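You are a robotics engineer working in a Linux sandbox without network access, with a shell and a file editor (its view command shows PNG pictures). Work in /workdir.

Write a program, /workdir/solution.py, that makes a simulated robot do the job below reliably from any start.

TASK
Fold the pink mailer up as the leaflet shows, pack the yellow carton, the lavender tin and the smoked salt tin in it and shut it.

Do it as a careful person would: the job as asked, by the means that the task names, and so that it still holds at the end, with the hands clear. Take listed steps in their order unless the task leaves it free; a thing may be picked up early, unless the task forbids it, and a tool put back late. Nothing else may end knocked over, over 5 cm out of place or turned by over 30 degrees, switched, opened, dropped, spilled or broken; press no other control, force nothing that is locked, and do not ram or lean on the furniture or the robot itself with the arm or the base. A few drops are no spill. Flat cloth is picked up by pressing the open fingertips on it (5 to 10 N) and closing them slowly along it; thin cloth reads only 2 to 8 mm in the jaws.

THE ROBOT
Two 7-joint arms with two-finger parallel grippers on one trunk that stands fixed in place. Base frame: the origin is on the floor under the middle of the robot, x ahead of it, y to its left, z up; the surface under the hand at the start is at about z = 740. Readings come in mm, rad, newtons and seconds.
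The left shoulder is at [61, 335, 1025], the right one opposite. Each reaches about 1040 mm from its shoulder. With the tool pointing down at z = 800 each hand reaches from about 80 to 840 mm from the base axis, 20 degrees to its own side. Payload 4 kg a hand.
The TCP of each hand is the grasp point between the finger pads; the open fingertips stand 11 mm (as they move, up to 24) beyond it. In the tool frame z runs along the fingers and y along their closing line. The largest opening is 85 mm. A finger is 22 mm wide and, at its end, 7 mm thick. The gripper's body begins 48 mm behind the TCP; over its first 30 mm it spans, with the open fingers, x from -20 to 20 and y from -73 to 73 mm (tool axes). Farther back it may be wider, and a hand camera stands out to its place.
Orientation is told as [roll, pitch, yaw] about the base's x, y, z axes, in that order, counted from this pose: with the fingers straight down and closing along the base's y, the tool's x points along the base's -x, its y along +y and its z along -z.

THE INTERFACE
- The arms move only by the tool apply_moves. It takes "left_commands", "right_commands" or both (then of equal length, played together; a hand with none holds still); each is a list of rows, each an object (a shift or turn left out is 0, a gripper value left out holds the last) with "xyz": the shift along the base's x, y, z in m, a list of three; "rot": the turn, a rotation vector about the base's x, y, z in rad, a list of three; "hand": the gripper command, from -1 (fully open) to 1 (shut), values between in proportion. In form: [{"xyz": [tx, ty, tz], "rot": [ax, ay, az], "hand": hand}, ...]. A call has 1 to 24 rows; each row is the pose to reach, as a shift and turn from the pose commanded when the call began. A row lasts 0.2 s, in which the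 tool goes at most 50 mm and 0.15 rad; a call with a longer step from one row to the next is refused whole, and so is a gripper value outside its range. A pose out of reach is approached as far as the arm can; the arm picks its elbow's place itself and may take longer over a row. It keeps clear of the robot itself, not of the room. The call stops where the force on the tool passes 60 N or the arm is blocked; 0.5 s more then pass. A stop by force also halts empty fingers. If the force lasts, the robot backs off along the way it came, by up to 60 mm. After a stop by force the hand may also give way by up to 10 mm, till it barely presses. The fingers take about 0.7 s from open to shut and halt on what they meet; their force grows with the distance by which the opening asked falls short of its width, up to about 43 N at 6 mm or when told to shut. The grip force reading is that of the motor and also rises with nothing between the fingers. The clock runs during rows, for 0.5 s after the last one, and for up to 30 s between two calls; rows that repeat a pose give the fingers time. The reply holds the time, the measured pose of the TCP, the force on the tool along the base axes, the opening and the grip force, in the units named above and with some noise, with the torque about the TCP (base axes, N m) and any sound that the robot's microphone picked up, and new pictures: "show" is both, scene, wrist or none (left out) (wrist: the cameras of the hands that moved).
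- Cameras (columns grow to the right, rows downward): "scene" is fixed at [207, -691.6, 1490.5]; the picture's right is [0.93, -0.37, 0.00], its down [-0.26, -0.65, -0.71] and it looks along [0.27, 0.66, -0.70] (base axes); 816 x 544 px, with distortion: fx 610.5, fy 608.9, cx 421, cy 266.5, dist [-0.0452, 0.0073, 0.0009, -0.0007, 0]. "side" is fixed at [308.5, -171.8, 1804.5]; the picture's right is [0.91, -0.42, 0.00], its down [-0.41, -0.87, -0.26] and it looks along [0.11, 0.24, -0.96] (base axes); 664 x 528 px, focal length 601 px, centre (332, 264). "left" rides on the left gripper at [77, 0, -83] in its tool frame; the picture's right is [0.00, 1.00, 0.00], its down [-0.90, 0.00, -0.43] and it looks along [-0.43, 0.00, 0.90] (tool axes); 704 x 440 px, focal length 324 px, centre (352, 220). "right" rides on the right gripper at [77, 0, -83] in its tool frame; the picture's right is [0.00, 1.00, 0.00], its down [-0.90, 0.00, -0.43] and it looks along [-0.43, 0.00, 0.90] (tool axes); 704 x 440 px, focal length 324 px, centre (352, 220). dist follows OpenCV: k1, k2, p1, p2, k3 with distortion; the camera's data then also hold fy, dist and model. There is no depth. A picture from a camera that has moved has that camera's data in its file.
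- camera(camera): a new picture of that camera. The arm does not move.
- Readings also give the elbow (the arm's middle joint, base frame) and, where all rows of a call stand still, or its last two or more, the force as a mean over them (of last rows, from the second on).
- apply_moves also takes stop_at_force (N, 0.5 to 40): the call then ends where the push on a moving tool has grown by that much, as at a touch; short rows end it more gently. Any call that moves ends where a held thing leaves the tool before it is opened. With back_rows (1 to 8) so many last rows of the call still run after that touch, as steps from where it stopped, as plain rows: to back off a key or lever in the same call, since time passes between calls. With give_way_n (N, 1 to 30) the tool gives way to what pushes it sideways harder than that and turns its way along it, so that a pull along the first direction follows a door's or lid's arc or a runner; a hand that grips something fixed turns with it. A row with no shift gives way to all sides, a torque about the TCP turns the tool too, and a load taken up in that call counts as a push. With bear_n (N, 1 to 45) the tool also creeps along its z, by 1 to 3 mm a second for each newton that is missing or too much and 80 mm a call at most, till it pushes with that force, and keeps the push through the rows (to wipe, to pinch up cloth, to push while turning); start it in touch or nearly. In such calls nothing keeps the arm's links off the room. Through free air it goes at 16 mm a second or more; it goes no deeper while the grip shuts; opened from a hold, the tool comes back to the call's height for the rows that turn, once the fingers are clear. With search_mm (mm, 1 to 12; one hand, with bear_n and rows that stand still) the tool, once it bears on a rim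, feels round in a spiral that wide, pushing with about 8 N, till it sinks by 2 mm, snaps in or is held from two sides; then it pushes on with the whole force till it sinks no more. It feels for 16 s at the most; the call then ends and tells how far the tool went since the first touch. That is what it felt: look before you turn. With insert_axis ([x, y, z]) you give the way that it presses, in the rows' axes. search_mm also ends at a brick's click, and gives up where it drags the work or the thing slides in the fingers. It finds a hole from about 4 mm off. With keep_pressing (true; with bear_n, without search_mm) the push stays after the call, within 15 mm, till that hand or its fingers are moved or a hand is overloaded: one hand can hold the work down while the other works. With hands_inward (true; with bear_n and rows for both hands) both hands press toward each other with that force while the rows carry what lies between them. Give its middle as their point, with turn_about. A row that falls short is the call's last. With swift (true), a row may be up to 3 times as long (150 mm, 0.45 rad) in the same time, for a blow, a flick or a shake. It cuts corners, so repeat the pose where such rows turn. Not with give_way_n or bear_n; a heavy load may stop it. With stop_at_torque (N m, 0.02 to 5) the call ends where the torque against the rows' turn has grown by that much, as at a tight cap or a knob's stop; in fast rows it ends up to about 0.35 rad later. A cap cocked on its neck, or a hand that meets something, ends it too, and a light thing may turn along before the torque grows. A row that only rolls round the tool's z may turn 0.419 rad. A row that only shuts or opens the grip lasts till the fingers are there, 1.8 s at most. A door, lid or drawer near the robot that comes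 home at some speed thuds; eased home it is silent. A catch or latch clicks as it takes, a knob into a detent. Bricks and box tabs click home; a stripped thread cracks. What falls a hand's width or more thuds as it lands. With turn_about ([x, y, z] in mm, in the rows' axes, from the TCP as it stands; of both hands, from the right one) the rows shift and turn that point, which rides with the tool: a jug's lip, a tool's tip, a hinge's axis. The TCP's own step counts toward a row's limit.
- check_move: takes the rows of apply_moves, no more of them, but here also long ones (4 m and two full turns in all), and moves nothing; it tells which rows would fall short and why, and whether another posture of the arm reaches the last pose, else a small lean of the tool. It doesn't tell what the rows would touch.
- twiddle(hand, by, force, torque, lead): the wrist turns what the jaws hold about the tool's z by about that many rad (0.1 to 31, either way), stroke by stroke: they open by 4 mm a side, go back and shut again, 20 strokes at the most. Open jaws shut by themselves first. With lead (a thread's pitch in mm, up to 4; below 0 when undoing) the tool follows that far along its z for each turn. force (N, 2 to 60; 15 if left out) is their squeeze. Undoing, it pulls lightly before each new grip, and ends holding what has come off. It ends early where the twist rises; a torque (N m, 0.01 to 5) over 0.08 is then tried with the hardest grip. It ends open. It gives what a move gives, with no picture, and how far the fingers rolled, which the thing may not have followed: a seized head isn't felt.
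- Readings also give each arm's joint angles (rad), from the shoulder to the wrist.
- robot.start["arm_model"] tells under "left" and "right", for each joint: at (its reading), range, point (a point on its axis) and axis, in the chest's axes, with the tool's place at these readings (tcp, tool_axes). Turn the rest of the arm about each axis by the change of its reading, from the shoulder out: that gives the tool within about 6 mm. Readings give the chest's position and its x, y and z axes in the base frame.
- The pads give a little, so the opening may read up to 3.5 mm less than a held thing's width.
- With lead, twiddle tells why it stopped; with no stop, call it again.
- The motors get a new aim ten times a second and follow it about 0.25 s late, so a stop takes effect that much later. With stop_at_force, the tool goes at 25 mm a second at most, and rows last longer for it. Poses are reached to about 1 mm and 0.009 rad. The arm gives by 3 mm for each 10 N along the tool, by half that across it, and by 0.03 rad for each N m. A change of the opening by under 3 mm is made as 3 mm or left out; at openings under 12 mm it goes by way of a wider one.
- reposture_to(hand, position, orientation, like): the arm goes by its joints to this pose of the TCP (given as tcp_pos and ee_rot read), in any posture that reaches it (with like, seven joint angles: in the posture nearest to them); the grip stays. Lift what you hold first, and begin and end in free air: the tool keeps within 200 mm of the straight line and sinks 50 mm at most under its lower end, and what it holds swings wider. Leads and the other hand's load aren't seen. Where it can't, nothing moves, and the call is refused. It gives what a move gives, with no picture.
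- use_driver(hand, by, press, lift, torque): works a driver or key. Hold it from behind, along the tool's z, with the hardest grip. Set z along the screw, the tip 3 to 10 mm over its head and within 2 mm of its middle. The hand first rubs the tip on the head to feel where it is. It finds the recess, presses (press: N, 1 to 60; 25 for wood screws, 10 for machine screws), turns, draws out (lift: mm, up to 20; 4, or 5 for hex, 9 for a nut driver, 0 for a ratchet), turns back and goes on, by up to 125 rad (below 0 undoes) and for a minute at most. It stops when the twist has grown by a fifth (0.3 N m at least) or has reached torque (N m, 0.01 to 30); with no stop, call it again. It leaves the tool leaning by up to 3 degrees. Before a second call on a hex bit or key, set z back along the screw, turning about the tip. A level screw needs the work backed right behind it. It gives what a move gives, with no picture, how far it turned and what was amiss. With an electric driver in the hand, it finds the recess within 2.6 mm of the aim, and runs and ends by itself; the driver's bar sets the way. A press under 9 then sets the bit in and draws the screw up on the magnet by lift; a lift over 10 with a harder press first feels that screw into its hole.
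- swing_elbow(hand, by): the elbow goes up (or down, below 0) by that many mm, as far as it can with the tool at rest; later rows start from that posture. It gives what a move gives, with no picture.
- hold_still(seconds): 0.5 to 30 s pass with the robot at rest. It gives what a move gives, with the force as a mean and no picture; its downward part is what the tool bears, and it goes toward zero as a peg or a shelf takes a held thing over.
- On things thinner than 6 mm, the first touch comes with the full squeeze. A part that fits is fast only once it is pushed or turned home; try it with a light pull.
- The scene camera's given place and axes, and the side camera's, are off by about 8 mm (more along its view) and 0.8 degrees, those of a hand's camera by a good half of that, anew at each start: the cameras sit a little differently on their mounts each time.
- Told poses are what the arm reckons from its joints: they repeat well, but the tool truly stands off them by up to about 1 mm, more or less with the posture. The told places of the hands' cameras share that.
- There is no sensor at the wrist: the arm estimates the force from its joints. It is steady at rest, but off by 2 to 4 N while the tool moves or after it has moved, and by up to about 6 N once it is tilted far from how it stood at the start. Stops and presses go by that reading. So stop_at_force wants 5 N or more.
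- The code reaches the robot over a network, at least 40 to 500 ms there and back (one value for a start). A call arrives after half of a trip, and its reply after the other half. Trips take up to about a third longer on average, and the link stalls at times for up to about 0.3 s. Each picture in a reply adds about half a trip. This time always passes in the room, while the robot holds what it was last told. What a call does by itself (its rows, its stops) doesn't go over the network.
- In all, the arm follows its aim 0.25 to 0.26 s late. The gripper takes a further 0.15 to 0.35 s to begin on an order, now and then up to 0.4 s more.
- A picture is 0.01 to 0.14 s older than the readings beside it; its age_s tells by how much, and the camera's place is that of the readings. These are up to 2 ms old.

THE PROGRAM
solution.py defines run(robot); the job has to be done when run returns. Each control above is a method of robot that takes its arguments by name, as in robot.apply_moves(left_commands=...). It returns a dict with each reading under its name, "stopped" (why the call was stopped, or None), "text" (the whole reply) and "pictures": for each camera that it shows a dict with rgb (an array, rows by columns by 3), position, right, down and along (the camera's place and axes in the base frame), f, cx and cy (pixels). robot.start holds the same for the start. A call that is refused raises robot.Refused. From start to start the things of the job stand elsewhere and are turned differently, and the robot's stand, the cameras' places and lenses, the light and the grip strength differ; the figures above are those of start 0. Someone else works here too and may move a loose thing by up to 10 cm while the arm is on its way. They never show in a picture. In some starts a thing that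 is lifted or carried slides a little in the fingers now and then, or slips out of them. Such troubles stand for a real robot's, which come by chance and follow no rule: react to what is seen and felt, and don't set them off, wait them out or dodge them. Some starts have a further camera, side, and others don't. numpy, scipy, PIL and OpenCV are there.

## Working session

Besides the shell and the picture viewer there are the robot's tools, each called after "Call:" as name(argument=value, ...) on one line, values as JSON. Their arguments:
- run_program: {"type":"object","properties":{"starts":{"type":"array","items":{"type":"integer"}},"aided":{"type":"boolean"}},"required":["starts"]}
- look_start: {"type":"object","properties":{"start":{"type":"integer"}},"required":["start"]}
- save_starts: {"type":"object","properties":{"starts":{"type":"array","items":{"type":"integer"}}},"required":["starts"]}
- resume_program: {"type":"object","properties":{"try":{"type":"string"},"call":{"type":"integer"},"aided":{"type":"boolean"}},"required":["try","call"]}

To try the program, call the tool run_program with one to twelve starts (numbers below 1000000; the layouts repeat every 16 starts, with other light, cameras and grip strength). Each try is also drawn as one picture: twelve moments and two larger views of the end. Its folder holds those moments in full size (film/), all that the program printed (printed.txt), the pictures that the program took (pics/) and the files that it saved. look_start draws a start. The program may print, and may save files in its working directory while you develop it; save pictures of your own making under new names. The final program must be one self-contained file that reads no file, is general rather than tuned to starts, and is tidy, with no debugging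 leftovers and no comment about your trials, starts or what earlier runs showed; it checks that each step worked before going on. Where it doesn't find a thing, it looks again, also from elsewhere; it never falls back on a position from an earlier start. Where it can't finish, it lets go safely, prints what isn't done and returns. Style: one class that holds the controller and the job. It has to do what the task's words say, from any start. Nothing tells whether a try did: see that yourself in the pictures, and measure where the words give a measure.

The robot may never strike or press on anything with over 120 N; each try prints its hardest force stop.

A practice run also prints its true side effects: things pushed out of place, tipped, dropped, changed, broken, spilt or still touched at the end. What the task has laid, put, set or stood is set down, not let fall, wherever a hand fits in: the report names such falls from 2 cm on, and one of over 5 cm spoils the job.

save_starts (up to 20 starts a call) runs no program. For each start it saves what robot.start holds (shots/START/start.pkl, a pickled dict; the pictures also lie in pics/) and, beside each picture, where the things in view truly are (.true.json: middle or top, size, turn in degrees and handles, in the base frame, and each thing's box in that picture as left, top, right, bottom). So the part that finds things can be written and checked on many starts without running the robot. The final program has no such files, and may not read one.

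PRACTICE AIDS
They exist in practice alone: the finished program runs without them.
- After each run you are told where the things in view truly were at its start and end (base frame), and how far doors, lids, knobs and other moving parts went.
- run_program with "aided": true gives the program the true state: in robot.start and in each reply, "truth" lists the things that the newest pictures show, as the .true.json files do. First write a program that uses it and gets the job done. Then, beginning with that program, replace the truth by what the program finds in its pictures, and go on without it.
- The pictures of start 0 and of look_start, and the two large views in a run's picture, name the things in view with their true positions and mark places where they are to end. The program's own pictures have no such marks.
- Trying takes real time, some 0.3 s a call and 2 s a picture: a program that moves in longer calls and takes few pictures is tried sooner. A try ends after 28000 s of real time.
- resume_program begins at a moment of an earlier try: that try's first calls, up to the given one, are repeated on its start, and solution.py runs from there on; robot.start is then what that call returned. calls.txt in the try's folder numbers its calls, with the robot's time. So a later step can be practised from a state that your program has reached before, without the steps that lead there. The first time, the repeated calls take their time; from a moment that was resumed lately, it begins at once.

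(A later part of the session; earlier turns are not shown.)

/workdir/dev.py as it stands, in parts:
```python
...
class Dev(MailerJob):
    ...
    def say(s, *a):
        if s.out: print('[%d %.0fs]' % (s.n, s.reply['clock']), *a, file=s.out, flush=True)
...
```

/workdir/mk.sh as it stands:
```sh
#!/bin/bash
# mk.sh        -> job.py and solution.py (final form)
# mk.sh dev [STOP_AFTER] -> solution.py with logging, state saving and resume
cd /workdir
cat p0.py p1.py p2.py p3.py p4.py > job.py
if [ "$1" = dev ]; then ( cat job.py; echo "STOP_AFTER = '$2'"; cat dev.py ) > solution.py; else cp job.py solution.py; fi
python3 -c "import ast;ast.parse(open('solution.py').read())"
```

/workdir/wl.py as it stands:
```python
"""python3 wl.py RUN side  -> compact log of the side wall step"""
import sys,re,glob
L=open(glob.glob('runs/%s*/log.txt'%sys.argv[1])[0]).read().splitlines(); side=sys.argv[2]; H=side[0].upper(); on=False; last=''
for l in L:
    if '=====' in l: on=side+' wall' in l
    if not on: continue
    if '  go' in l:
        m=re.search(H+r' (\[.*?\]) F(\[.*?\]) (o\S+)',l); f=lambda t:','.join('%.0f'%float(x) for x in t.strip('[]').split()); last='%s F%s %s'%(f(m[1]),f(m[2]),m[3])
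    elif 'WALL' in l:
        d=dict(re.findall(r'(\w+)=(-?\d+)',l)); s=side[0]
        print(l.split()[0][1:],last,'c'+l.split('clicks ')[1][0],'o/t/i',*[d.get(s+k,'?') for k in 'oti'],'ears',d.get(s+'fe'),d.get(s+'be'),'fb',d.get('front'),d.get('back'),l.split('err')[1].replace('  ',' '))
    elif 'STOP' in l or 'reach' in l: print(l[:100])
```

```bash
cd /workdir; sed -n 1,470p solution.py
```

```text
"""Fold the pink mailer, pack the yellow carton and the two tins in it and shut it.

Lengths are in mm, angles in degrees.  Fingertip places are told in the mailer's frame: the origin is
on the table under the middle of its floor, X runs to the right along the front wall, Y toward the
back wall and the lid, Z up.  The mailer is followed with a model of hinged panels that is fitted to
the pictures of the hand cameras.
"""
import re
from contextlib import suppress

import cv2
import numpy as np
from scipy.spatial.transform import Rotation

TABLE = 740.0
BOARD = 3.0
EX, EY, EZ = np.eye(3)
TOOL_DOWN = np.diag([-1.0, 1.0, -1.0])
SIDES = {'left': -1, 'right': 1}
OTHER = {'left': 'right', 'right': 'left'}
SHOULDER = {hand: np.array([60.0, -330.0 * s, 1025.0]) for hand, s in SIDES.items()}
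POSE = ('x', 'y', 'yaw')
ITEMS = ('yellow carton', 'lavender tin', 'smoked salt tin')
EAR_FOLDED = 72.0
# How far a hand camera may sit off its mount (shift, turn) and the hand off its told place (shift).
MOUNT = {(hand, k): spread for hand in SIDES for k, spread in enumerate([5] * 3 + [0.5] * 3 + [0.6] * 3)}


def unit(v):
    v = np.asarray(v, float)
    return v / np.linalg.norm(v)


def turn(axis, angle):
    """Rotation matrix about a unit axis."""
    return cv2.Rodrigues(np.asarray(axis, float) * np.radians(angle))[0]


def polar(angle):
    return np.array([np.cos(np.radians(angle)), np.sin(np.radians(angle))])


def wrap(angle, period=360.0):
    return (angle + period / 2) % period - period / 2


def tip_length(opening):
    """How far the fingertips stand beyond the TCP at this opening."""
    return np.sqrt(57.5 ** 2 - (opening / 2 - 5.7) ** 2) - 33.4


def lean(toward, angle, camera):
    """Tool axes with the wrist leaning toward one level direction and the camera facing another."""
    z = -np.array([*(unit(toward) * polar(angle)[1]), polar(angle)[0]])
    x = np.array([*camera, 0.0])
    x = unit(x - z * (x @ z))
    return np.column_stack([x, np.cross(z, x), z])


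def upright(camera):
    """Tool axes with the fingers straight down and the camera facing a level direction."""
    return lean((1, 0), 0, camera)


def split_axes(axes, side):
    """Tool axes as a tilt (two values) and a heading of the camera that stays within the wrist's travel."""
    across = np.cross(-EZ, axes[:, 2])
    tilt = across * np.arctan2(np.linalg.norm(across), -axes[2, 2]) / max(np.linalg.norm(across), 1e-9)
    camera = cv2.Rodrigues(-tilt)[0] @ axes[:, 0]
    heading = np.degrees(np.arctan2(camera[1], camera[0]))
    return np.array([*np.degrees(tilt[:2]), wrap(heading - 45 * side) + 45 * side])


def join_axes(angles):
    return cv2.Rodrigues(np.radians([*angles[:2], 0]))[0] @ turn(EZ, angles[2] + 180) @ TOOL_DOWN


def side_point(side, outer, top, inner, along):
    """A point on the outside of an inner side wall, this far from its fold, at these three fold angles."""
    x, z = ((88, 1.5) + 61 * polar(outer) + 6.5 * polar(outer + top) + along * polar(outer + top + inner)
            + 1.5 * polar(outer + top + inner - 90))
    return np.array([side * x, 0, z])


def lid_point(lid, along, tuck=0.0, down=0.0):
    """Y and Z of a point on the outside of the lid or, with tuck and down, of its tuck flap."""
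    return (54, 62.5) + along * polar(90 + lid) + down * polar(90 + lid + tuck) + 1.5 * polar(lid + tuck)


def blank_panels():
    """The flat blank: name -> (parent, point on the hinge, hinge axis, convex outline)."""
    panels = {
        'floor': (None, (0, 0), (1, 0), [(-88, -54), (88, -54), (88, 54), (-88, 54)]),
        'front': ('floor', (0, -54), (-1, 0), [(-85, -115), (85, -115), (85, -54), (-85, -54)]),
        'back': ('floor', (0, 54), (1, 0), [(-85, 54), (85, 54), (85, 115), (-85, 115)]),
        'lid': ('back', (0, 115), (1, 0), [(-77.5, 115), (77.5, 115), (77.5, 219.5), (-77.5, 219.5)]),
        'tuck': ('lid', (0, 219.5), (1, 0), [(-72.5, 219.5), (72.5, 219.5), (72.5, 258), (66.3, 268.6), (55.5, 274.5),
                                             (-55.5, 274.5), (-66.3, 268.6), (-72.5, 258)])}
    for side, s in SIDES.items():
        for name, parent, outline in (
                ('front ear', 'front', [(85, -113), (109.5, -112), (135, -97), (135, -57.5), (85, -57.5)]),
                ('back ear', 'back', [(85, 57.5), (135, 57.5), (135, 97), (109.5, 112), (85, 113)]),
                ('outer', 'floor', [(88, -55.5), (149.2, -55.5), (149.2, 55.5), (88, 55.5)]),
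                ('top', side + ' outer', [(149.2, -51.3), (156, -51.3), (156, 51.3), (149.2, 51.3)]),
                ('inner', side + ' top', [(156, -51.3), (215.5, -48.7), (215.5, 48.7), (156, 51.3)]),
                ('wing', 'lid', [(77.5, 117), (90, 120), (101, 126.7), (111.3, 137), (121.5, 150), (129.3, 162),
                                 (129.3, 195.3), (77.5, 213.3)])):
            panels[side + ' ' + name] = (parent, (s * outline[0][0], 0), (0, -s),
                                         [(s * x, y) for x, y in outline][::s])
    return {name: (parent, np.array([*point, BOARD / 2]), np.array([*axis, 0.0]), np.array(outline, float))
            for name, (parent, point, axis, outline) in panels.items()}


PANELS = blank_panels()
FOLDS = tuple(PANELS)[1:]


def panel_shapes():
    """Per panel its corners, its bounding planes and which of these are pink (faces and folds, but not
    cut edges); and points along all edges as rows of panel index, place and direction."""
    corners = np.zeros((len(PANELS), 16, 3))
    planes = np.zeros((len(PANELS), 10, 4), np.float32)
    pink = np.ones((len(PANELS), 10), bool)
    samples = []
    for i, (name, (_, _, _, outline)) in enumerate(PANELS.items()):
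        hinges = [(point[:2], axis[:2]) for child, (parent, point, axis, _) in PANELS.items()
                  if parent and name in (child, parent)]
        corners[i] = [(*outline[k % len(outline)], z) for k in range(8) for z in (0, BOARD)]
        planes[i] = (0, 0, -1, 0)
        planes[i, 9] = (0, 0, 1, BOARD)
        for k, (a, b) in enumerate(zip(outline, np.roll(outline, -1, 0))):
            along = unit(b - a)
            normal = np.array([along[1], -along[0]])
            planes[i, k] = (*normal, 0, normal @ a)
            pink[i, k] = any(abs(normal @ axis) < 0.01 and abs(normal @ (a - point)) < 1 for point, axis in hinges)
            count = int(np.linalg.norm(b - a) / 7) + 1
            samples += [(i, *(a + (b - a) * (j + 0.5) / count), z, *along, 0)
                        for j in range(count) for z in (0, BOARD)]
    return corners, planes, pink, np.array(samples)


CORNERS, PLANES, PLANE_IS_PINK, EDGE_POINTS = panel_shapes()


def panel_frames(model):
    """Rotations and shifts that take the panels from the flat blank to their places in the base frame."""
    frames = {'floor': (turn(EZ, model['yaw']), np.array([model['x'], model['y'], TABLE]))}
    for name in FOLDS:
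        parent, point, axis, _ = PANELS[name]
        rot, shift = frames[parent]
        fold = turn(axis, model[name])
        frames[name] = rot @ fold, shift + rot @ (point - fold @ point)
    return np.array([f[0] for f in frames.values()]), np.array([f[1] for f in frames.values()])


def panel_corners(model):
    rots, shifts = panel_frames(model)
    return CORNERS @ rots.transpose(0, 2, 1) + shifts[:, None]


def cast_rays(origin, rays, frames):
    """Where each ray first meets the mailer, in ray lengths, and whether it is pink there."""
    rots, shifts = frames
    normals = PLANES[..., :3] @ rots.transpose(0, 2, 1)
    room = (PLANES[..., 3] - np.einsum('pkj,pj->pk', normals, origin - shifts)).astype(np.float32)
    slope = normals.astype(np.float32) @ rays.T.astype(np.float32) + np.float32(1e-9)
    reach = room[..., None] / slope
    entry = np.where(slope < 0, reach, -np.inf)
    first = entry.max(1)
    first[(first <= 0) | (first > np.where(slope > 0, reach, np.inf).min(1))] = np.inf
    panel, ray = first.argmin(0), np.arange(len(rays))
    depth = first[panel, ray]
    return depth, np.isfinite(depth) & PLANE_IS_PINK[panel, entry[panel, :, ray].argmax(1)]


def clip_convex(points, heights):
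    """Points that span the part of a convex body above a plane, from its points' heights over that plane."""
    above = heights > 0
    share = heights[above, None] / (heights[above, None] - heights[~above])
    cuts = points[above, None] + share[..., None] * (points[~above] - points[above, None])
    return np.vstack([points[above], cuts.reshape(-1, 3)])


def rectangle(length, width):
    return np.array([(-1, -1), (1, -1), (1, 1), (-1, 1)]) * (length / 2, width / 2)


CIRCLE = np.array([polar(a) for a in range(0, 360, 10)])
# Per thing: outlines from above, height, period of its yaw, ranges of log(red / green) and log(blue / green).
THINGS = {
    'blank': ([panel[3] for panel in PANELS.values()], BOARD, 360, (0.16, 1.2), (-0.3, 0.2)),
    'tray': ([rectangle(150, 260)], 8, 180, (0.4, 1.3), (-1.6, -0.33)),
    'yellow carton': ([rectangle(80, 36)], 22, 180, (-0.03, 0.33), (-3.0, -0.55)),
    'lavender tin': ([CIRCLE * 23.5], 25, 1, (0.22, 1.2), (0.2, 2.0)),
    'smoked salt tin': ([CIRCLE * 23.5], 25, 1, (-2.0, -0.09), (-1.0, 0.1))}


class MailerJob:
    """Arm control, vision and the steps of the job."""

    def __init__(self, robot):
        self.robot = robot
        self.reply = robot.start
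        self.room_cameras = [name for name in robot.start['pictures'] if name not in SIDES]
        self.model = dict.fromkeys(POSE + FOLDS + tuple(MOUNT), 0.0)
        self.loose = set()      # folds that are free to spring, and so are measured at each look
        self.locked = set()     # side walls that have clicked home
        self.load = None        # the item in the right hand, with the waypoint at which it was gripped
        self.tray = None        # place and yaw
        self.items = {}         # name -> last known place and yaw
        self.span = None        # x range of the table that the flat blank has shown to be free
        self.clicks = 0         # heard since the work on the present side wall began
        self.aim = {}           # hand -> commanded TCP, tool axes and opening
        for hand in SIDES:
            self.aim[hand] = (*self.tool_pose(hand), min(self.reply[hand + '_opening'], 85.0))

    # ---------------------------------------------------------------- vision

    def picture(self, name):
        self.take(self.robot.camera(camera=name))
        return self.make_view(name, self.reply['pictures'][name])

    def room_pictures(self):
        return [self.picture(name) for name in self.room_cameras]

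    def make_view(self, name, picture):
        """A picture with its white-balanced colours, how pink each pixel is and what the arms hide."""
        smooth = cv2.GaussianBlur(np.float32(picture['rgb']), (0, 0), 0.7)
        logs = np.log(smooth + 12)
        red, blue = logs[..., 0] - logs[..., 1], logs[..., 2] - logs[..., 1]
        grey = (abs(red) < 0.16) & (abs(blue) < 0.16) & (logs[..., 1] > 4.6)
        if grey.mean() > 0.03:
            red, blue = red - np.median(red[grey]), blue - np.median(blue[grey])
        pink = np.clip((red + 0.6 * np.minimum(blue, 0)) / 0.28, 0, 1)
        pink *= np.clip((blue + 0.42) / 0.12, 0, 1) * np.clip((0.3 - blue) / 0.12, 0, 1)
        view = dict(name=name, smooth=smooth, red=red, blue=blue, pink=pink,
                    position=np.array(picture['position'], float),
                    axes=np.array([picture['right'], picture['down'], picture['along']], float),
                    focal=picture['f'], centre=np.array([picture['cx'], picture['cy']], float))
        hidden = np.zeros(pink.shape, np.uint8)
        position, axes = self.camera_pose(view, self.model)
        for part in self.arm_parts():
            shown = clip_convex(part, (part - position) @ axes[2] - 25)
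            if len(shown):
                cv2.fillConvexPoly(hidden, cv2.convexHull(self.project(view, shown, self.model).astype(np.int32)), 1)
        view['hidden'] = cv2.dilate(hidden & (pink < 0.6), np.ones((7, 7))).astype(bool)
        vote = np.where(view['hidden'], 0, np.clip(4 * pink - 2, -1, 1)).astype(np.float32)
        view['votes'] = cv2.resize(vote, None, fx=0.25, fy=0.25, interpolation=cv2.INTER_AREA)
        return view

    def arm_parts(self):
        """Convex bodies, as points, that cover the grippers and the arms."""
        ball = np.array([(*(np.cos(b) * polar(a)), np.sin(b)) for a in range(0, 360, 45) for b in (-1.1, 0, 1.1)])
        parts = []
        for hand in SIDES:
            tcp, axes = self.tool_pose(hand)
            half = self.reply[hand + '_opening'] / 2
            tip = tip_length(2 * half) + 2
            pieces = [[(40, 96, -24, 24, -122, -84)], [(30, 75, -45, 45, -182, -134)], [(-58, 0, -20, 20, -126, -84)],
                      [(-22, 22, -64, 64, -85, -48)]]
            for s in (-1, 1):
                pieces += [[(-13, 13, s * (half - 2), s * (half + 15), tip - 44, tip)],
                           [(-20, 20, s * (half - 2), s * (half + 30), tip - 52, tip - 40),
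                            (-20, 20, s * 10, s * (64 + half / 4), -70, -55)]]
            parts += [tcp + np.array([(x, y, z) for box in piece for x in box[:2] for y in box[2:4] for z in box[4:]])
                      @ axes.T for piece in pieces]
            joints = tcp - 120 * axes[:, 2], tcp - 310 * axes[:, 2], self.reply[hand + '_elbow'], SHOULDER[hand]
            radii = (42, 56, 60, 62)
            parts += [np.vstack([ball * radii[k] + joints[k], ball * radii[k + 1] + joints[k + 1]]) for k in range(3)]
        return parts

    @staticmethod
    def camera_pose(view, model):
        """A camera's place and axes, set right by what the model knows of its mount."""
        if view['name'] not in SIDES:
            return view['position'], view['axes']
        mount = np.array([model[view['name'], k] for k in range(9)])
        return (view['position'] + mount[:3] @ view['axes'] + mount[6:],
                cv2.Rodrigues(np.radians(mount[3:6]))[0] @ view['axes'])

    def project(self, view, points, model):
        position, axes = self.camera_pose(view, model)
        p = (points - position) @ axes.T
        return view['centre'] + view['focal'] * p[..., :2] / np.maximum(p[..., 2:], 10.0)

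    def rays(self, view, pixels, model):
        """The camera's place, and rays through the pixels that are 1 long in the line of sight."""
        position, axes = self.camera_pose(view, model)
        flat = (np.atleast_2d(pixels) - view['centre']) / view['focal']
        return position, flat @ axes[:2] + axes[2]

    def sample(self, view, image, points):
        """An image's values where a two-dimensional array of points shows in it; 0 outside."""
        return cv2.remap(np.float32(image), np.float32(self.project(view, points, self.model)), None, cv2.INTER_LINEAR)

    def overlap(self, views, model):
        """How much more pink than not pink the model's silhouette covers."""
        corners, total = panel_corners(model), 0.0
        for view in views:
            mask = np.zeros(view['votes'].shape, np.uint8)
            for panel in (self.project(view, corners, model) - 1.5) * 4:
                cv2.fillConvexPoly(mask, cv2.convexHull(panel.astype(np.int32)), 1, cv2.LINE_8, 4)
            total += view['votes'][mask > 0].sum()
        return total

    def match_silhouette(self, views, model, steps, rounds=4):
        """Pattern search for the best overlap; steps holds the first step of each free value."""
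        best = self.overlap(views, model)
        for scale in 0.5 ** np.arange(rounds):
            for _ in range(12):
                before = best
                for key, step in steps.items():
                    for change in (step * scale, -step * scale):
                        trial = {**model, key: model[key] + change}
                        score = self.overlap(views, trial)
                        if score > best + 1:
                            model, best = trial, score
                            break
                if best == before:
                    break
        return model, best

    def find_edges(self, view, model, radius):
        """Edge points of the model that should show as a step from pink to not pink, each with the step
        found near it: rows of EDGE_POINTS, pixels found, outward normals, strengths and shifts."""
        frames = panel_frames(model)
        index = EDGE_POINTS[:, 0].astype(int)
        points = np.einsum('nij,nj->ni', frames[0][index], EDGE_POINTS[:, 1:4]) + frames[1][index]
        pixels = self.project(view, points, model)
        along = self.project(view, points + np.einsum('nij,nj->ni', frames[0][index], EDGE_POINTS[:, 4:]), model)
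        along -= pixels
        position, axes = self.camera_pose(view, model)
        depth = (points - position) @ axes[2]
        size = np.array(view['pink'].shape[::-1])
        rows = np.flatnonzero((depth > 40) & (pixels > 5).all(1) & (pixels < size - 6).all(1))
        rows = rows[~view['hidden'][tuple(pixels[rows].round().astype(int).T[::-1])]]
        rows = rows[cast_rays(*self.rays(view, pixels[rows], model), frames)[0] > depth[rows] - 0.5]
        along = along[rows] / np.maximum(np.linalg.norm(along[rows], axis=1, keepdims=True), 1e-6)
        normals = along[:, ::-1] * (1, -1)
        ahead, behind = (cast_rays(*self.rays(view, pixels[rows] + s * normals, model), frames)[1] for s in (2, -2))
        step = ahead != behind
        rows, along, normals = rows[step], along[step], (normals * np.where(behind, 1, -1)[:, None])[step]
        if not len(rows):
            return rows, along, normals, np.zeros(0), np.zeros(0)
        offsets = np.arange(-radius - 3.0, radius + 4.0)
        grid = pixels[rows, None] + offsets[:, None] * normals[:, None]
        profile = sum(cv2.remap(view['pink'], np.float32(grid + s * along[:, None]), None, cv2.INTER_LINEAR,
                                borderMode=cv2.BORDER_REPLICATE) for s in (-2, 0, 2)) / 3
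        fall = (profile[:, :-4] + profile[:, 1:-3] - profile[:, 3:-1] - profile[:, 4:]) / 2
        peak = (fall * np.exp(-(offsets[2:-2] / radius) ** 2 / 2))[:, 1:-1].argmax(1) + 1
        left, strength, right = (fall[np.arange(len(rows)), peak + k] for k in (-1, 0, 1))
        shift = offsets[peak + 2] + np.clip((right - left) / np.maximum(4 * strength - 2 * (left + right), 1e-3), -1, 1)
        return rows, pixels[rows] + shift[:, None] * normals, normals, strength, shift

    def edge_support(self, views, model, radius=4):
        """Which panel each expected edge point belongs to, and how well it was found (0 to 1)."""
        found = [self.find_edges(view, model, radius) for view in views]
        rows, strength, shift = (np.concatenate([f[k] for f in found]) for k in (0, 3, 4))
        return EDGE_POINTS[rows, 0], np.clip(strength / 0.35, 0, 1) * np.exp(-(shift / radius) ** 2)

    def match_edges(self, views, model, spread, radii=(12, 8, 5, 3, 3)):
        """Robust fit of the model to the edges; spread tells how far each free value may be off."""
        keys = list(spread)
        start = np.array([model[key] for key in keys])
        weight = 1 / np.array([spread[key] for key in keys], float)
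        for radius in radii:
            found = [self.find_edges(view, model, radius) for view in views]

            def misfit(trial):
                rots, shifts = panel_frames(trial)
                errors = []
                for view, (rows, pixels, normals, _, _) in zip(views, found):
                    index = EDGE_POINTS[rows, 0].astype(int)
                    points = np.einsum('nij,nj->ni', rots[index], EDGE_POINTS[rows, 1:4]) + shifts[index]
                    errors.append(((self.project(view, points, trial) - pixels) * normals).sum(1))
                return np.concatenate(errors)

            error = misfit(model)
            slopes = np.column_stack([(misfit({**model, key: model[key] + 0.05}) - error) / 0.05 for key in keys])
            trust = np.clip((np.concatenate([f[3] for f in found]) - 0.15) / 0.3, 0, 1) / 4
            now = np.array([model[key] for key in keys])
            change = np.zeros(len(keys))
            for width in np.array([1, 0.6, 0.4, 0.3, 0.3]) * radius:
                weighted = slopes.T * trust / (1 + ((error + slopes @ change) / width) ** 2) ** 2
                change = -np.linalg.solve(weighted @ slopes + np.diag(weight ** 2),
                                          weighted @ error + weight ** 2 * (now - start))
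            model = {**model, **dict(zip(keys, now + change))}
        return model

    def scan_fold(self, views, model, name, low, high):
        """The angle of one fold, within a range, that suits the edges and the silhouette best."""
        def score(angle):
            trial = {**model, name: angle}
            return (self.edge_support(views, trial, 6)[1] - 0.45).sum() + self.overlap(views, trial) / 40
        swing = abs(panel_corners({**model, name: model[name] + 1}) - panel_corners(model)).max()
        step = min(6 / swing, 7)
        best = max(np.arange(low, high + step / 2, step), key=score)
        return {**model, name: max(best + np.array([-1, 0, 1]) * step / 3, key=score)}

    def colour_mask(self, view, name):
        """Where a thing's colour shows; the gaps that labels and glare leave in a convex thing are filled."""
        red, blue = THINGS[name][3:]
        mask = (red[0] < view['red']) & (view['red'] < red[1]) & (blue[0] < view['blue']) & (view['blue'] < blue[1])
        mask = cv2.morphologyEx(np.uint8(mask), cv2.MORPH_CLOSE, np.ones((3, 3)))
        if 'carton' in name:
            # The edge of the green tin against the orange tray blurs into yellow.
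            mask[cv2.dilate(self.colour_mask(view, 'smoked salt tin'), np.ones((7, 7))) > 0] = 0
        if name != 'blank':
            for contour in cv2.findContours(mask, cv2.RETR_EXTERNAL, cv2.CHAIN_APPROX_SIMPLE)[0]:
                cv2.fillConvexPoly(mask, cv2.convexHull(contour), 1)
        return mask

    def rough_place(self, views, name, near=None):
        """Place and yaw at which a thing's colour fills its outline best, seen from above, on the whole table
        or near a place; None if nowhere."""
        outlines, height, period = THINGS[name][:3]
        cell = 4.0
        low, high = ((60, -700), (1000, 760)) if near is None else (near[:2] - 220, near[:2] + 220)
        x, y = np.meshgrid(np.arange(low[0], high[0], cell), np.arange(low[1], high[1], cell))
        level = np.dstack([x, y, np.full_like(x, TABLE + min(height, 21))])
        votes, seen = 0, 1e-3
        for view in views:
            weight = self.sample(view, ~view['hidden'], level) * (3 if view['name'] in SIDES else 1)
            votes = votes + weight * (2.5 * self.sample(view, self.colour_mask(view, name), level) - 0.5)
            seen = seen + weight
        votes = np.clip(votes / seen, -0.5, 1)
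        half = int(max(np.linalg.norm(outline, axis=1).max() for outline in outlines) / cell) + 7
        best, best_score = None, 0.45
        for yaw in range(0, period, 5):
            inside = np.zeros((2 * half + 1, 2 * half + 1), np.float32)
            for outline in outlines:
                corners = outline @ turn(EZ, yaw)[:2, :2].T / cell + half
                cv2.fillConvexPoly(inside, np.int32(corners.round()), 1)
            around = cv2.dilate(inside, np.ones((11, 11))) - cv2.dilate(inside, np.ones((3, 3)))
            scores = cv2.filter2D(votes, -1, inside / inside.sum() - around / around.sum(),
                                  borderType=cv2.BORDER_CONSTANT)
            at = np.unravel_index(scores.argmax(), scores.shape)
            if scores[at] > best_score:
                best, best_score = np.array([x[at], y[at], wrap(yaw)]), scores[at]
        return best

    def trace_top(self, view, name, rough):
        """Exact place and yaw of an item from the rim of its top face, and the share of the rim that shows."""
        top, mask = self.ground(rough) + THINGS[name][1], self.colour_mask(view, name)

        def rim(shape):
            """Points and normals of the rim; shape is the carton's yaw, or the radius of a tin or its label."""
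            if 'tin' in name:
                return CIRCLE * shape, CIRCLE
            points = [((x, 18 * s), (0, s)) for x in range(-36, 37, 8) for s in (-1, 1)]
            points += [((40 * s, y), (s, 0)) for y in range(-14, 15, 4) for s in (-1, 1)]
            return (np.array(points) @ turn(EZ, shape)[:2, :2].T).transpose(1, 0, 2)

        place, shape = rough[:2], 21.5 if 'tin' in name else rough[2]
        for step, count, gap in ((2.0, 8, 2.0), (0.8, 3, 1.2), (0.25, 3, 1.0)):
            steps = np.arange(-count, count + 1) * step
            places = place + np.array([(x, y) for x in steps for y in steps])
            trials = []
            for trial in np.unique(np.clip(shape + steps / 2, 19, 23.5)) if 'tin' in name else shape + steps * 2:
                points, normals = rim(trial)
                inner, outer = (np.insert(places[:, None] + points + s * normals, 2, top, axis=2) for s in (-gap, gap))
                change = self.sample(view, view['smooth'], inner) - self.sample(view, view['smooth'], outer)
                shown = self.sample(view, ~view['hidden'], outer) > 0.99
                contrast = np.sqrt(np.linalg.norm(change, axis=2)) * shown
                scores = (contrast * (1 + 2 * self.sample(view, mask, inner))).mean(1)
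                k = scores.argmax()
                trials.append((scores[k], trial, places[k], (contrast[k] > 4).mean()))
            _, shape, place, clear = max(trials, key=lambda t: t[0])
        return np.array([*place, shape]), clear
```

```bash
cd /workdir; ./mk.sh dev 'left wall'; cat >> solution.py <<'EOF'

class Forced(Dev):
    clamp = False
    def roll_flap(s, hand):
        s.clamp = True
        super().roll_flap(hand)
        s.clamp = False
    def go(s, step=45.0, hold=0, feel=None, **ways):
        if s.clamp and hold == 4:
            s.clamp = False
            h = next(iter(ways))
            ways = {h: ways[h][:3]}
            s.say('    FORCED STALL')
        super().go(step, hold, feel, **ways)
def run(robot):
    try: Forced(robot).run()
    except Stop as e: print('stop', e)
EOF
python3 -c "import ast;ast.parse(open('/workdir/solution.py').read())"; grep -n "def run" -A45 p4.py | head -80
```

```text
266:    def run(self):
267-        steps = [('finding the things', self.survey), ('folding the mailer', self.fold_box),
268-                 ('packing it', self.pack_box), ('shutting it', self.shut_box)]
269-        try:
270-            while steps:
271-                steps[0][1]()
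272-                steps.pop(0)
273-            print('The mailer is folded, packed and shut.')
274-        except (RuntimeError, ValueError, self.robot.Refused) as error:
275-            print('Not done: %s (%s).' % (', '.join(name for name, _ in steps), error))
276-            self.withdraw()
277-
278-
279:def run(robot):
280-    MailerJob(robot).run()
```

Call:
run_program(starts=[700015,159], aided=true)

```text
start 700015: the program ran to its end; ended at 329 s after 192 calls; force stops 0; side effects: none; picture: runs/084_start700015/film.png
truly, at the start (base frame, mm): pink mailer middle [440.0, 183.0, 741.0], turned -78.0 degrees; yellow carton middle [488.0, -304.0, 755.0], turned 7.0 degrees; pink mailer inside top [444.0, 184.0, 743.0], turned -78.0 degrees; lavender tin middle [468.0, -146.0, 756.0], turned 7.0 degrees; smoked salt tin middle [478.0, -225.0, 756.0], turned 7.0 degrees; pink mailer back wall middle [523.0, 201.0, 741.0], turned to -0.0 degrees (shut 90.0, open 0.0); pink mailer right back ear middle [544.0, 94.0, 741.0], turned to 0.0 degrees (shut 90.0, open 0.0); pink mailer lid middle [604.0, 218.0, 741.0], turned to -0.0 degrees (shut 90.0, open 0.0); pink mailer right outer wall middle [465.0, 67.0, 741.0], turned to -0.0 degrees (shut 90.0, open 0.0); pink mailer right lid wing middle [625.0, 121.0, 741.0], turned to 0.0 degrees (shut 90.0, open 0.0); pink mailer right wall top middle [472.0, 34.0, 741.0], turned to 0.0 degrees (shut 90.0, open 0.0); pink mailer left back ear middle [499.0, 307.0, 741.0], turned to 0.0 degrees (shut 90.0, open 0.0); pink mailer right inner wall middle [479.0, 1.0, 741.0], turned to 0.0 degrees (shut 90.0, open 0.0); pink mailer front wall middle [358.0, 166.0, 741.0], turned to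 0.0 degrees (shut 90.0, open 0.0); pink mailer right front ear middle [381.0, 60.0, 741.0], turned to -0.0 degrees (shut 90.0, open 0.0); pink mailer left lid wing middle [583.0, 315.0, 741.0], turned to 0.0 degrees (shut 90.0, open 0.0)
truly, at the end (base frame, mm): pink mailer middle [427.0, 231.0, 741.0], turned -90.0 degrees; yellow carton middle [488.0, -304.0, 755.0], turned 7.0 degrees; pink mailer inside top [431.0, 230.0, 743.0], turned -90.0 degrees; lavender tin middle [468.0, -146.0, 756.0], turned 7.0 degrees; smoked salt tin middle [478.0, -225.0, 756.0], turned 7.0 degrees; pink mailer right lid wing middle [481.0, 131.0, 855.0], turned to 0.1 degrees (shut 90.0, open 0.0); pink mailer left lid wing middle [482.0, 330.0, 855.0], turned to 0.6 degrees (shut 90.0, open 0.0); pink mailer left wall top middle [427.0, 316.0, 802.0], turned to 93.1 degrees (shut 90.0, open 0.0); pink mailer right wall top middle [427.0, 145.0, 802.0], turned to 91.5 degrees (shut 90.0, open 0.0); pink mailer left outer wall middle [427.0, 319.0, 772.0], turned to 89.6 degrees (shut 90.0, open 0.0); pink mailer right outer wall middle [427.0, 142.0, 772.0], turned to 89.5 degrees (shut 90.0, open 0.0); pink mailer left front ear middle [397.0, 316.0, 771.0], turned to 89.5 degrees (shut 90.0, open 0.0); pink mailer right front ear middle [396.0, 146.0, 771.0], turned to 89.5 degrees (shut 90.0, open 0.0); pink mailer left inner wall middle [427.0, 312.0, 772.0], turned to 86.2 degrees (shut 90.0, open 0.0); pink mailer right inner wall middle [427.0, 149.0, 772.0], turned to 87.8 degrees (shut 90.0, open 0.0); pink mailer right back ear middle [457.0, 145.0, 771.0], turned to 89.5 degrees (shut 90.0, open 0.0)
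truly, parts that move: pink mailer back wall turns from 90 (shut) to 0 (open) degrees: -0 at the start, -0 to 163.9 on the way, 89.3 at the end; pink mailer right back ear turns from 90 (shut) to 0 (open) degrees: 0 at the start, -78.8 to 158.4 on the way, 89.5 at the end; pink mailer lid turns from 90 (shut) to 0 (open) degrees: -0 at the start, -0.9 to 8.6 on the way, 0.7 at the end; pink mailer right outer wall turns from 90 (shut) to 0 (open) degrees: -0 at the start, -0 to 90.5 on the way, 89.5 at the end; pink mailer right lid wing turns from 90 (shut) to 0 (open) degrees: 0 at the start, 0 to 0.2 on the way, 0.1 at the end; pink mailer right wall top turns from 90 (shut) to 0 (open) degrees: 0 at the start, -0.6 to 98.7 on the way, 91.5 at the end; pink mailer left back ear turns from 90 (shut) to 0 (open) degrees: 0 at the start, -78.8 to 158.6 on the way, 89.5 at the end; pink mailer right inner wall turns from 90 (shut) to 0 (open) degrees: 0 at the start, 0 to 109.9 on the way, 87.8 at the end
stop

start 159: the program ran to its end; ended at 359 s after 195 calls; force stops 0; side effects: none; picture: runs/084_start159/film.png
truly, at the start (base frame, mm): pink mailer middle [440.0, 183.0, 741.0], turned -78.0 degrees; yellow carton middle [488.0, -304.0, 755.0], turned 7.0 degrees; pink mailer inside top [444.0, 184.0, 743.0], turned -78.0 degrees; lavender tin middle [468.0, -146.0, 756.0], turned 7.0 degrees; smoked salt tin middle [478.0, -225.0, 756.0], turned 7.0 degrees; pink mailer back wall middle [523.0, 201.0, 741.0], turned to -0.0 degrees (shut 90.0, open 0.0); pink mailer lid middle [604.0, 218.0, 741.0], turned to -0.0 degrees (shut 90.0, open 0.0); pink mailer right back ear middle [544.0, 94.0, 741.0], turned to 0.0 degrees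 (shut 90.0, open 0.0); pink mailer left back ear middle [499.0, 307.0, 741.0], turned to 0.0 degrees (shut 90.0, open 0.0); pink mailer right outer wall middle [465.0, 67.0, 741.0], turned to -0.0 degrees (shut 90.0, open 0.0); pink mailer right lid wing middle [625.0, 121.0, 741.0], turned to 0.0 degrees (shut 90.0, open 0.0); pink mailer left outer wall middle [415.0, 300.0, 741.0], turned to -0.0 degrees (shut 90.0, open 0.0); pink mailer left lid wing middle [583.0, 315.0, 741.0], turned to 0.0 degrees (shut 90.0, open 0.0); orange prep tray middle [478.0, -227.0, 745.0], turned 7.0 degrees; pink mailer front wall middle [358.0, 166.0, 741.0], turned to 0.0 degrees (shut 90.0, open 0.0); pink mailer right wall top middle [472.0, 34.0, 741.0], turned to 0.0 degrees (shut 90.0, open 0.0)
truly, at the end (base frame, mm): pink mailer middle [423.0, 230.0, 741.0], turned -90.0 degrees; yellow carton middle [488.0, -304.0, 755.0], turned 7.0 degrees; pink mailer inside top [427.0, 230.0, 743.0], turned -90.0 degrees; lavender tin middle [468.0, -146.0, 756.0], turned 7.0 degrees; smoked salt tin middle [478.0, -225.0, 756.0], turned 7.0 degrees; pink mailer left lid wing middle [477.0, 330.0, 855.0], turned to 0.6 degrees (shut 90.0, open 0.0); pink mailer right lid wing middle [478.0, 131.0, 855.0], turned to 0.1 degrees (shut 90.0, open 0.0); pink mailer right wall top middle [424.0, 145.0, 802.0], turned to 91.7 degrees (shut 90.0, open 0.0); pink mailer left wall top middle [422.0, 315.0, 802.0], turned to 93.1 degrees (shut 90.0, open 0.0); pink mailer right outer wall middle [424.0, 141.0, 772.0], turned to 89.5 degrees (shut 90.0, open 0.0); pink mailer left outer wall middle [422.0, 318.0, 772.0], turned to 89.6 degrees (shut 90.0, open 0.0); pink mailer right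 inner wall middle [424.0, 148.0, 772.0], turned to 87.7 degrees (shut 90.0, open 0.0); pink mailer right front ear middle [393.0, 145.0, 771.0], turned to 89.5 degrees (shut 90.0, open 0.0); pink mailer left inner wall middle [422.0, 311.0, 772.0], turned to 86.2 degrees (shut 90.0, open 0.0); pink mailer left front ear middle [392.0, 315.0, 771.0], turned to 89.5 degrees (shut 90.0, open 0.0); pink mailer right back ear middle [454.0, 145.0, 771.0], turned to 89.5 degrees (shut 90.0, open 0.0)
truly, parts that move: pink mailer back wall turns from 90 (shut) to 0 (open) degrees: -0 at the start, -0.1 to 163.8 on the way, 89.3 at the end; pink mailer lid turns from 90 (shut) to 0 (open) degrees: -0 at the start, -1.1 to 8.6 on the way, 0.7 at the end; pink mailer right back ear turns from 90 (shut) to 0 (open) degrees: 0 at the start, -78.8 to 169.1 on the way, 89.5 at the end; pink mailer left back ear turns from 90 (shut) to 0 (open) degrees: 0 at the start, -78.8 to 157 on the way, 89.5 at the end; pink mailer right outer wall turns from 90 (shut) to 0 (open) degrees: -0 at the start, -0 to 90.5 on the way, 89.5 at the end; pink mailer right lid wing turns from 90 (shut) to 0 (open) degrees: 0 at the start, 0 to 0.2 on the way, 0.1 at the end; pink mailer left outer wall turns from 90 (shut) to 0 (open) degrees: -0 at the start, -0 to 90.4 on the way, 89.6 at the end; pink mailer left lid wing turns from 90 (shut) to 0 (open) degrees: 0 at the start, 0 to 0.8 on the way, 0.6 at the end
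stop
```

```bash
cd /workdir; for r in 084_start700015 084_start159; do echo == $r; cat runs/$r/printed.txt; grep -c FORCED runs/$r/log.txt; for s in right left; do echo -- $s; python3 wl.py $r $s; done; grep DONE runs/$r/log.txt; done
```

```text
== 084_start700015
stop 
2
-- right
112 241,-11,31 F1,2,-0 o56.1 c0 o/t/i ? 1 1 ears 88 None fb 90 88  [ 1.2 -0.7 -0.1]
114 101,-11,92 F2,1,-1 o55.8 c0 o/t/i 90 10 8 ears 90 90 fb 90 88  [ 1.2 -0.7 -0.1]
116 71,-12,57 F-2,2,3 o56.4 c0 o/t/i 90 75 12 ears 90 90 fb 90 None  [ 2.2 -0.7 -0.1]
118 76,-13,20 F-2,1,2 o29.9 c0 o/t/i 90 99 55 ears 90 90 fb 90 88  [ 1.2 -1.7 -0.1]
120 81,-13,22 F-2,0,-2 o22.8 c0 o/t/i 89 93 70 ears 89 89 fb 90 88  [ 2.2 -2.7 -0.1]
123 76,-13,19 F0,2,2 o30.9 c0 o/t/i 89 88 68 ears 89 89 fb 90 89  [ 1.2 -0.7 -0.1]
125 86,-13,24 F-1,3,-4 o9.5 c0 o/t/i 90 70 110 ears 90 90 fb 91 88  [ 2.2 -2.7 -0.1]
127 88,-13,23 F-3,1,-1 o13.3 c0 o/t/i 90 74 105 ears 90 90 fb 90 88  [ 1.2 -2.7 -0.1]
129 88,-12,15 F-3,1,2 o13.3 c2 o/t/i 90 81 99 ears 90 90 fb 90 89  [ 1.2 -1.7 -0.1]
131 85,-13,75 F-0,1,-1 o24.1 c2 o/t/i 90 81 98 ears 90 90 fb 90 None  [ 1.2 -0.7 -0.1]
133 83,-13,74 F-0,1,0 o0.0 c2 o/t/i 90 81 98 ears 90 90 fb 90 None  [ 1.2 -0.7 -0.1]
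135 82,-12,64 F0,-0,11 o0.0 c2 o/t/i 90 81 98 ears 90 90 fb 90 None  [ 1.2 -0.7 -0.1]
137 82,-12,64 F2,-1,17 o0.0 c2 o/t/i 90 84 96 ears 90 90 fb 90 None  [ 1.2 -0.7 -0.1]
139 82,-12,63 F3,-1,23 o0.0 c2 o/t/i 90 93 88 ears 90 90 fb 90 None  [ 1.2 -0.7 -0.1]
141 81,-12,63 F5,-2,28 o0.0 c2 o/t/i 90 94 86 ears 90 90 fb 90 None  [ 1.2 -0.7 -0.1]
143 101,-25,105 F1,1,-1 o29.9 c2 o/t/i 90 93 86 ears 90 90 fb 90 89  [ 1.2 -1.7 -0.1]
-- left
158 -241,-12,32 F3,-1,-0 o56.4 c0 o/t/i ? 1 1 ears None None fb 90 89  [1.8 0. 0.3]
160 -101,-12,92 F0,-0,-1 o56.1 c0 o/t/i 90 10 8 ears 90 90 fb None None  [1.8 0. 0.3]
162 -71,-12,58 F4,-0,1 o56.8 c0 o/t/i 90 76 12 ears 90 90 fb None None  [0.8 1. 0.3]
164 -76,-13,20 F3,2,2 o29.9 c0 o/t/i 90 99 55 ears 90 90 fb 90 None  [1.8 1. 0.3]
166 -81,-13,23 F6,0,-2 o22.8 c0 o/t/i 89 93 70 ears 89 89 fb 90 None  [1.8 2. 0.3]
169 -76,-14,19 F3,0,1 o29.6 c0 o/t/i 89 90 66 ears 89 89 fb 90 None  [1.8 0. 0.3]
171 -86,-13,25 F3,0,-4 o9.5 c0 o/t/i 90 71 109 ears 90 90 fb 90 None  [1.8 1. 0.3]
173 -89,-13,22 F5,-0,-1 o13.9 c0 o/t/i 90 76 104 ears 90 90 fb 90 None  [1.8 1. 0.3]
175 -89,-13,14 F5,-0,2 o13.9 c2 o/t/i 90 82 98 ears 90 90 fb 90 None  [1.8 1. 0.3]
177 -85,-14,74 F2,0,-1 o24.1 c2 o/t/i 90 82 97 ears 90 90 fb None None  [1.8 0. 0.3]
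179 -83,-13,74 F2,-1,0 o0.0 c2 o/t/i 90 82 97 ears 90 90 fb None None  [1.8 0. 0.3]
181 -81,-13,64 F1,-2,19 o0.0 c2 o/t/i 90 93 87 ears 90 90 fb None None  [1.8 0. 0.3]
183 -81,-13,64 F0,-4,29 o0.0 c2 o/t/i 90 94 86 ears 90 90 fb None None  [1.8 0. 0.3]
185 -81,-13,64 F-1,-4,38 o0.0 c2 o/t/i 90 94 86 ears 90 90 fb None None  [1.8 0. 0.3]
187 -100,-25,105 F2,-1,-1 o29.9 c2 o/t/i 90 93 ? ears 90 None fb 90 None  [1.8 0. 0.3]
[23 40s] DONE 11-23 40s front wall x1 sup 0.89 front=66(66)
[41 77s] DONE 23-41 77s back wall x1 sup 0.90 front=53(54) back=39(40)
[59 113s] DONE 41-59 113s back wall x1 sup 0.86 front=43(44) back=102(101) lbe=-47(-45) rbe=-45(-45)
[71 141s] DONE 59-71 141s front wall x1 sup 0.93 front=95(95) lfe=-38(-39) rfe=-41(-39)
[86 176s] DONE 71-86 176s right ears x1 sup 0.87 front=83(83) back=87(86) rfe=88(88) rbe=88(86)
[101 208s] DONE 86-101 208s left ears x1 sup 0.87 lfe=87(86) lbe=87(86)
[148 268s] DONE 101-148 268s right wall x1 sup 0.89 ro=89(90) rt=90(93) ri=90(86)
[192 329s] DONE 148-192 329s left wall x1 sup 0.91 lo=90(90) lt=90(93) li=90(86)
== 084_start159
stop 
2
-- right
115 241,-11,31 F1,-1,-1 o54.8 c0 o/t/i ? 1 1 ears 85 None fb 90 88  [ 0.8 0.6 -0.2]
117 101,-11,91 F5,1,-2 o54.8 c0 o/t/i 90 10 8 ears 90 94 fb 90 88  [ 0.8 0.6 -0.2]
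119 70,-12,56 F2,0,2 o55.1 c0 o/t/i 90 78 11 ears 90 94 fb 90 88  [ 0.8 0.6 -0.2]
121 76,-13,19 F-1,-0,0 o30.7 c0 o/t/i 90 99 57 ears 90 93 fb 90 88  [ 0.8 -0.4 -0.2]
123 81,-12,23 F-2,0,-4 o21.2 c0 o/t/i 89 87 78 ears 89 89 fb 90 88  [ 0.8 -1.4 -0.2]
126 76,-13,18 F2,2,2 o30.4 c0 o/t/i 89 87 71 ears 89 89 fb 90 88  [-0.2 -0.4 -0.2]
128 85,-13,24 F2,-0,-5 o9.3 c0 o/t/i 90 71 109 ears 90 90 fb 91 88  [ 0.8 -0.4 -0.2]
130 88,-13,22 F-1,-0,-2 o13.9 c0 o/t/i 90 76 104 ears 90 90 fb 91 88  [-0.2 -1.4 -0.2]
132 88,-12,16 F-0,-1,2 o13.9 c2 o/t/i 90 81 99 ears 90 90 fb 90 88  [-0.2 -0.4 -0.2]
134 85,-13,74 F1,0,-2 o24.1 c2 o/t/i 90 82 98 ears 90 90 fb 90 None  [ 0.8 -0.4 -0.2]
136 84,-13,74 F1,-1,-0 o0.0 c2 o/t/i 90 82 98 ears 90 90 fb 90 None  [ 0.8 -0.4 -0.2]
138 82,-12,66 F5,-2,13 o0.0 c2 o/t/i 90 84 95 ears 90 90 fb 90 None  [ 0.8 0.6 -0.2]
140 82,-13,65 F7,-3,20 o0.0 c2 o/t/i 90 91 89 ears 90 90 fb 90 None  [ 0.8 0.6 -0.2]
142 82,-13,65 F9,-2,24 o0.0 c2 o/t/i 90 94 86 ears 90 90 fb 90 None  [ 0.8 0.6 -0.2]
144 82,-12,65 F10,-4,30 o0.0 c2 o/t/i 90 94 86 ears 90 90 fb 90 None  [ 0.8 0.6 -0.2]
146 100,-25,105 F-0,-0,0 o29.9 c2 o/t/i 90 93 86 ears 90 90 fb 90 89  [ 0.8 -0.4 -0.2]
-- left
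161 -240,-11,31 F-2,1,1 o55.7 c0 o/t/i ? 1 1 ears None None fb 90 89  [ 0.4 0.8 -0.3]
163 -101,-10,92 F-3,-1,0 o55.7 c0 o/t/i 90 10 8 ears 90 90 fb None None  [ 0.4 0.8 -0.3]
165 -70,-11,56 F-0,0,2 o56.0 c0 o/t/i 90 77 11 ears 90 90 fb None None  [ 0.4 0.8 -0.3]
167 -75,-13,20 F2,-0,2 o30.7 c0 o/t/i 90 99 54 ears 90 90 fb 90 None  [ 0.4 0.8 -0.3]
169 -80,-12,23 F4,-0,-1 o21.5 c0 o/t/i 89 88 76 ears 89 89 fb 90 None  [ 0.4 1.8 -0.3]
172 -76,-12,19 F-1,0,1 o30.4 c0 o/t/i 88 86 70 ears 89 89 fb 90 None  [ 0.4 0.8 -0.3]
174 -85,-13,24 F1,0,-3 o9.6 c0 o/t/i 90 71 109 ears 90 90 fb 90 None  [ 0.4 0.8 -0.3]
176 -89,-13,22 F4,0,-2 o13.9 c0 o/t/i 90 76 104 ears 90 90 fb 90 None  [ 0.4 1.8 -0.3]
178 -88,-12,14 F4,-1,2 o13.9 c2 o/t/i 90 82 99 ears 90 90 fb 90 None  [ 0.4 0.8 -0.3]
180 -85,-13,74 F2,-0,-2 o24.1 c2 o/t/i 90 82 98 ears 90 90 fb None None  [ 0.4 0.8 -0.3]
182 -83,-12,74 F1,-0,-1 o0.0 c2 o/t/i 90 82 98 ears 90 90 fb None None  [ 0.4 0.8 -0.3]
184 -81,-12,64 F1,-3,20 o0.0 c2 o/t/i 90 94 86 ears 90 90 fb None None  [ 0.4 0.8 -0.3]
186 -81,-12,64 F-1,-4,28 o0.0 c2 o/t/i 90 94 86 ears 90 90 fb None None  [ 0.4 0.8 -0.3]
188 -81,-12,64 F-2,-6,39 o0.0 c2 o/t/i 90 94 86 ears 90 90 fb None None  [ 0.4 0.8 -0.3]
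190 -100,-24,105 F1,0,-2 o29.9 c2 o/t/i 90 93 ? ears 90 None fb 90 None  [ 0.4 0.8 -0.3]
[23 40s] DONE 11-23 40s front wall x1 sup 0.89 front=68(68)
[41 76s] DONE 23-41 76s back wall x1 sup 0.92 front=55(55) back=39(40)
[59 115s] DONE 41-59 115s back wall x1 sup 0.87 front=45(44) back=102(101) lbe=-46(-45) rbe=-45(-45)
[71 143s] DONE 59-71 143s front wall x1 sup 0.95 front=95(95) lfe=-38(-38) rfe=-38(-38)
[89 200s] DONE 71-89 200s right ears x1 sup 0.90 front=86(86) back=86(85) rfe=85(85) rbe=96(94)
[104 234s] DONE 89-104 234s left ears x1 sup 0.94 lfe=88(88) lbe=86(86)
[151 296s] DONE 104-151 296s right wall x1 sup 0.92 ro=89(90) rt=90(93) ri=90(86)
[195 359s] DONE 151-195 359s left wall x1 sup 0.94 lo=89(90) lt=90(93) li=90(86)
```

```bash
cd /workdir; ./mk.sh; cp solution.py old/final_v7.py; diff solution.py old/final_v6.py | wc -l; awk 'length>120' solution.py | wc -l; grep -n "open(\|pickle\|truth" solution.py
```

```text
14
0
```

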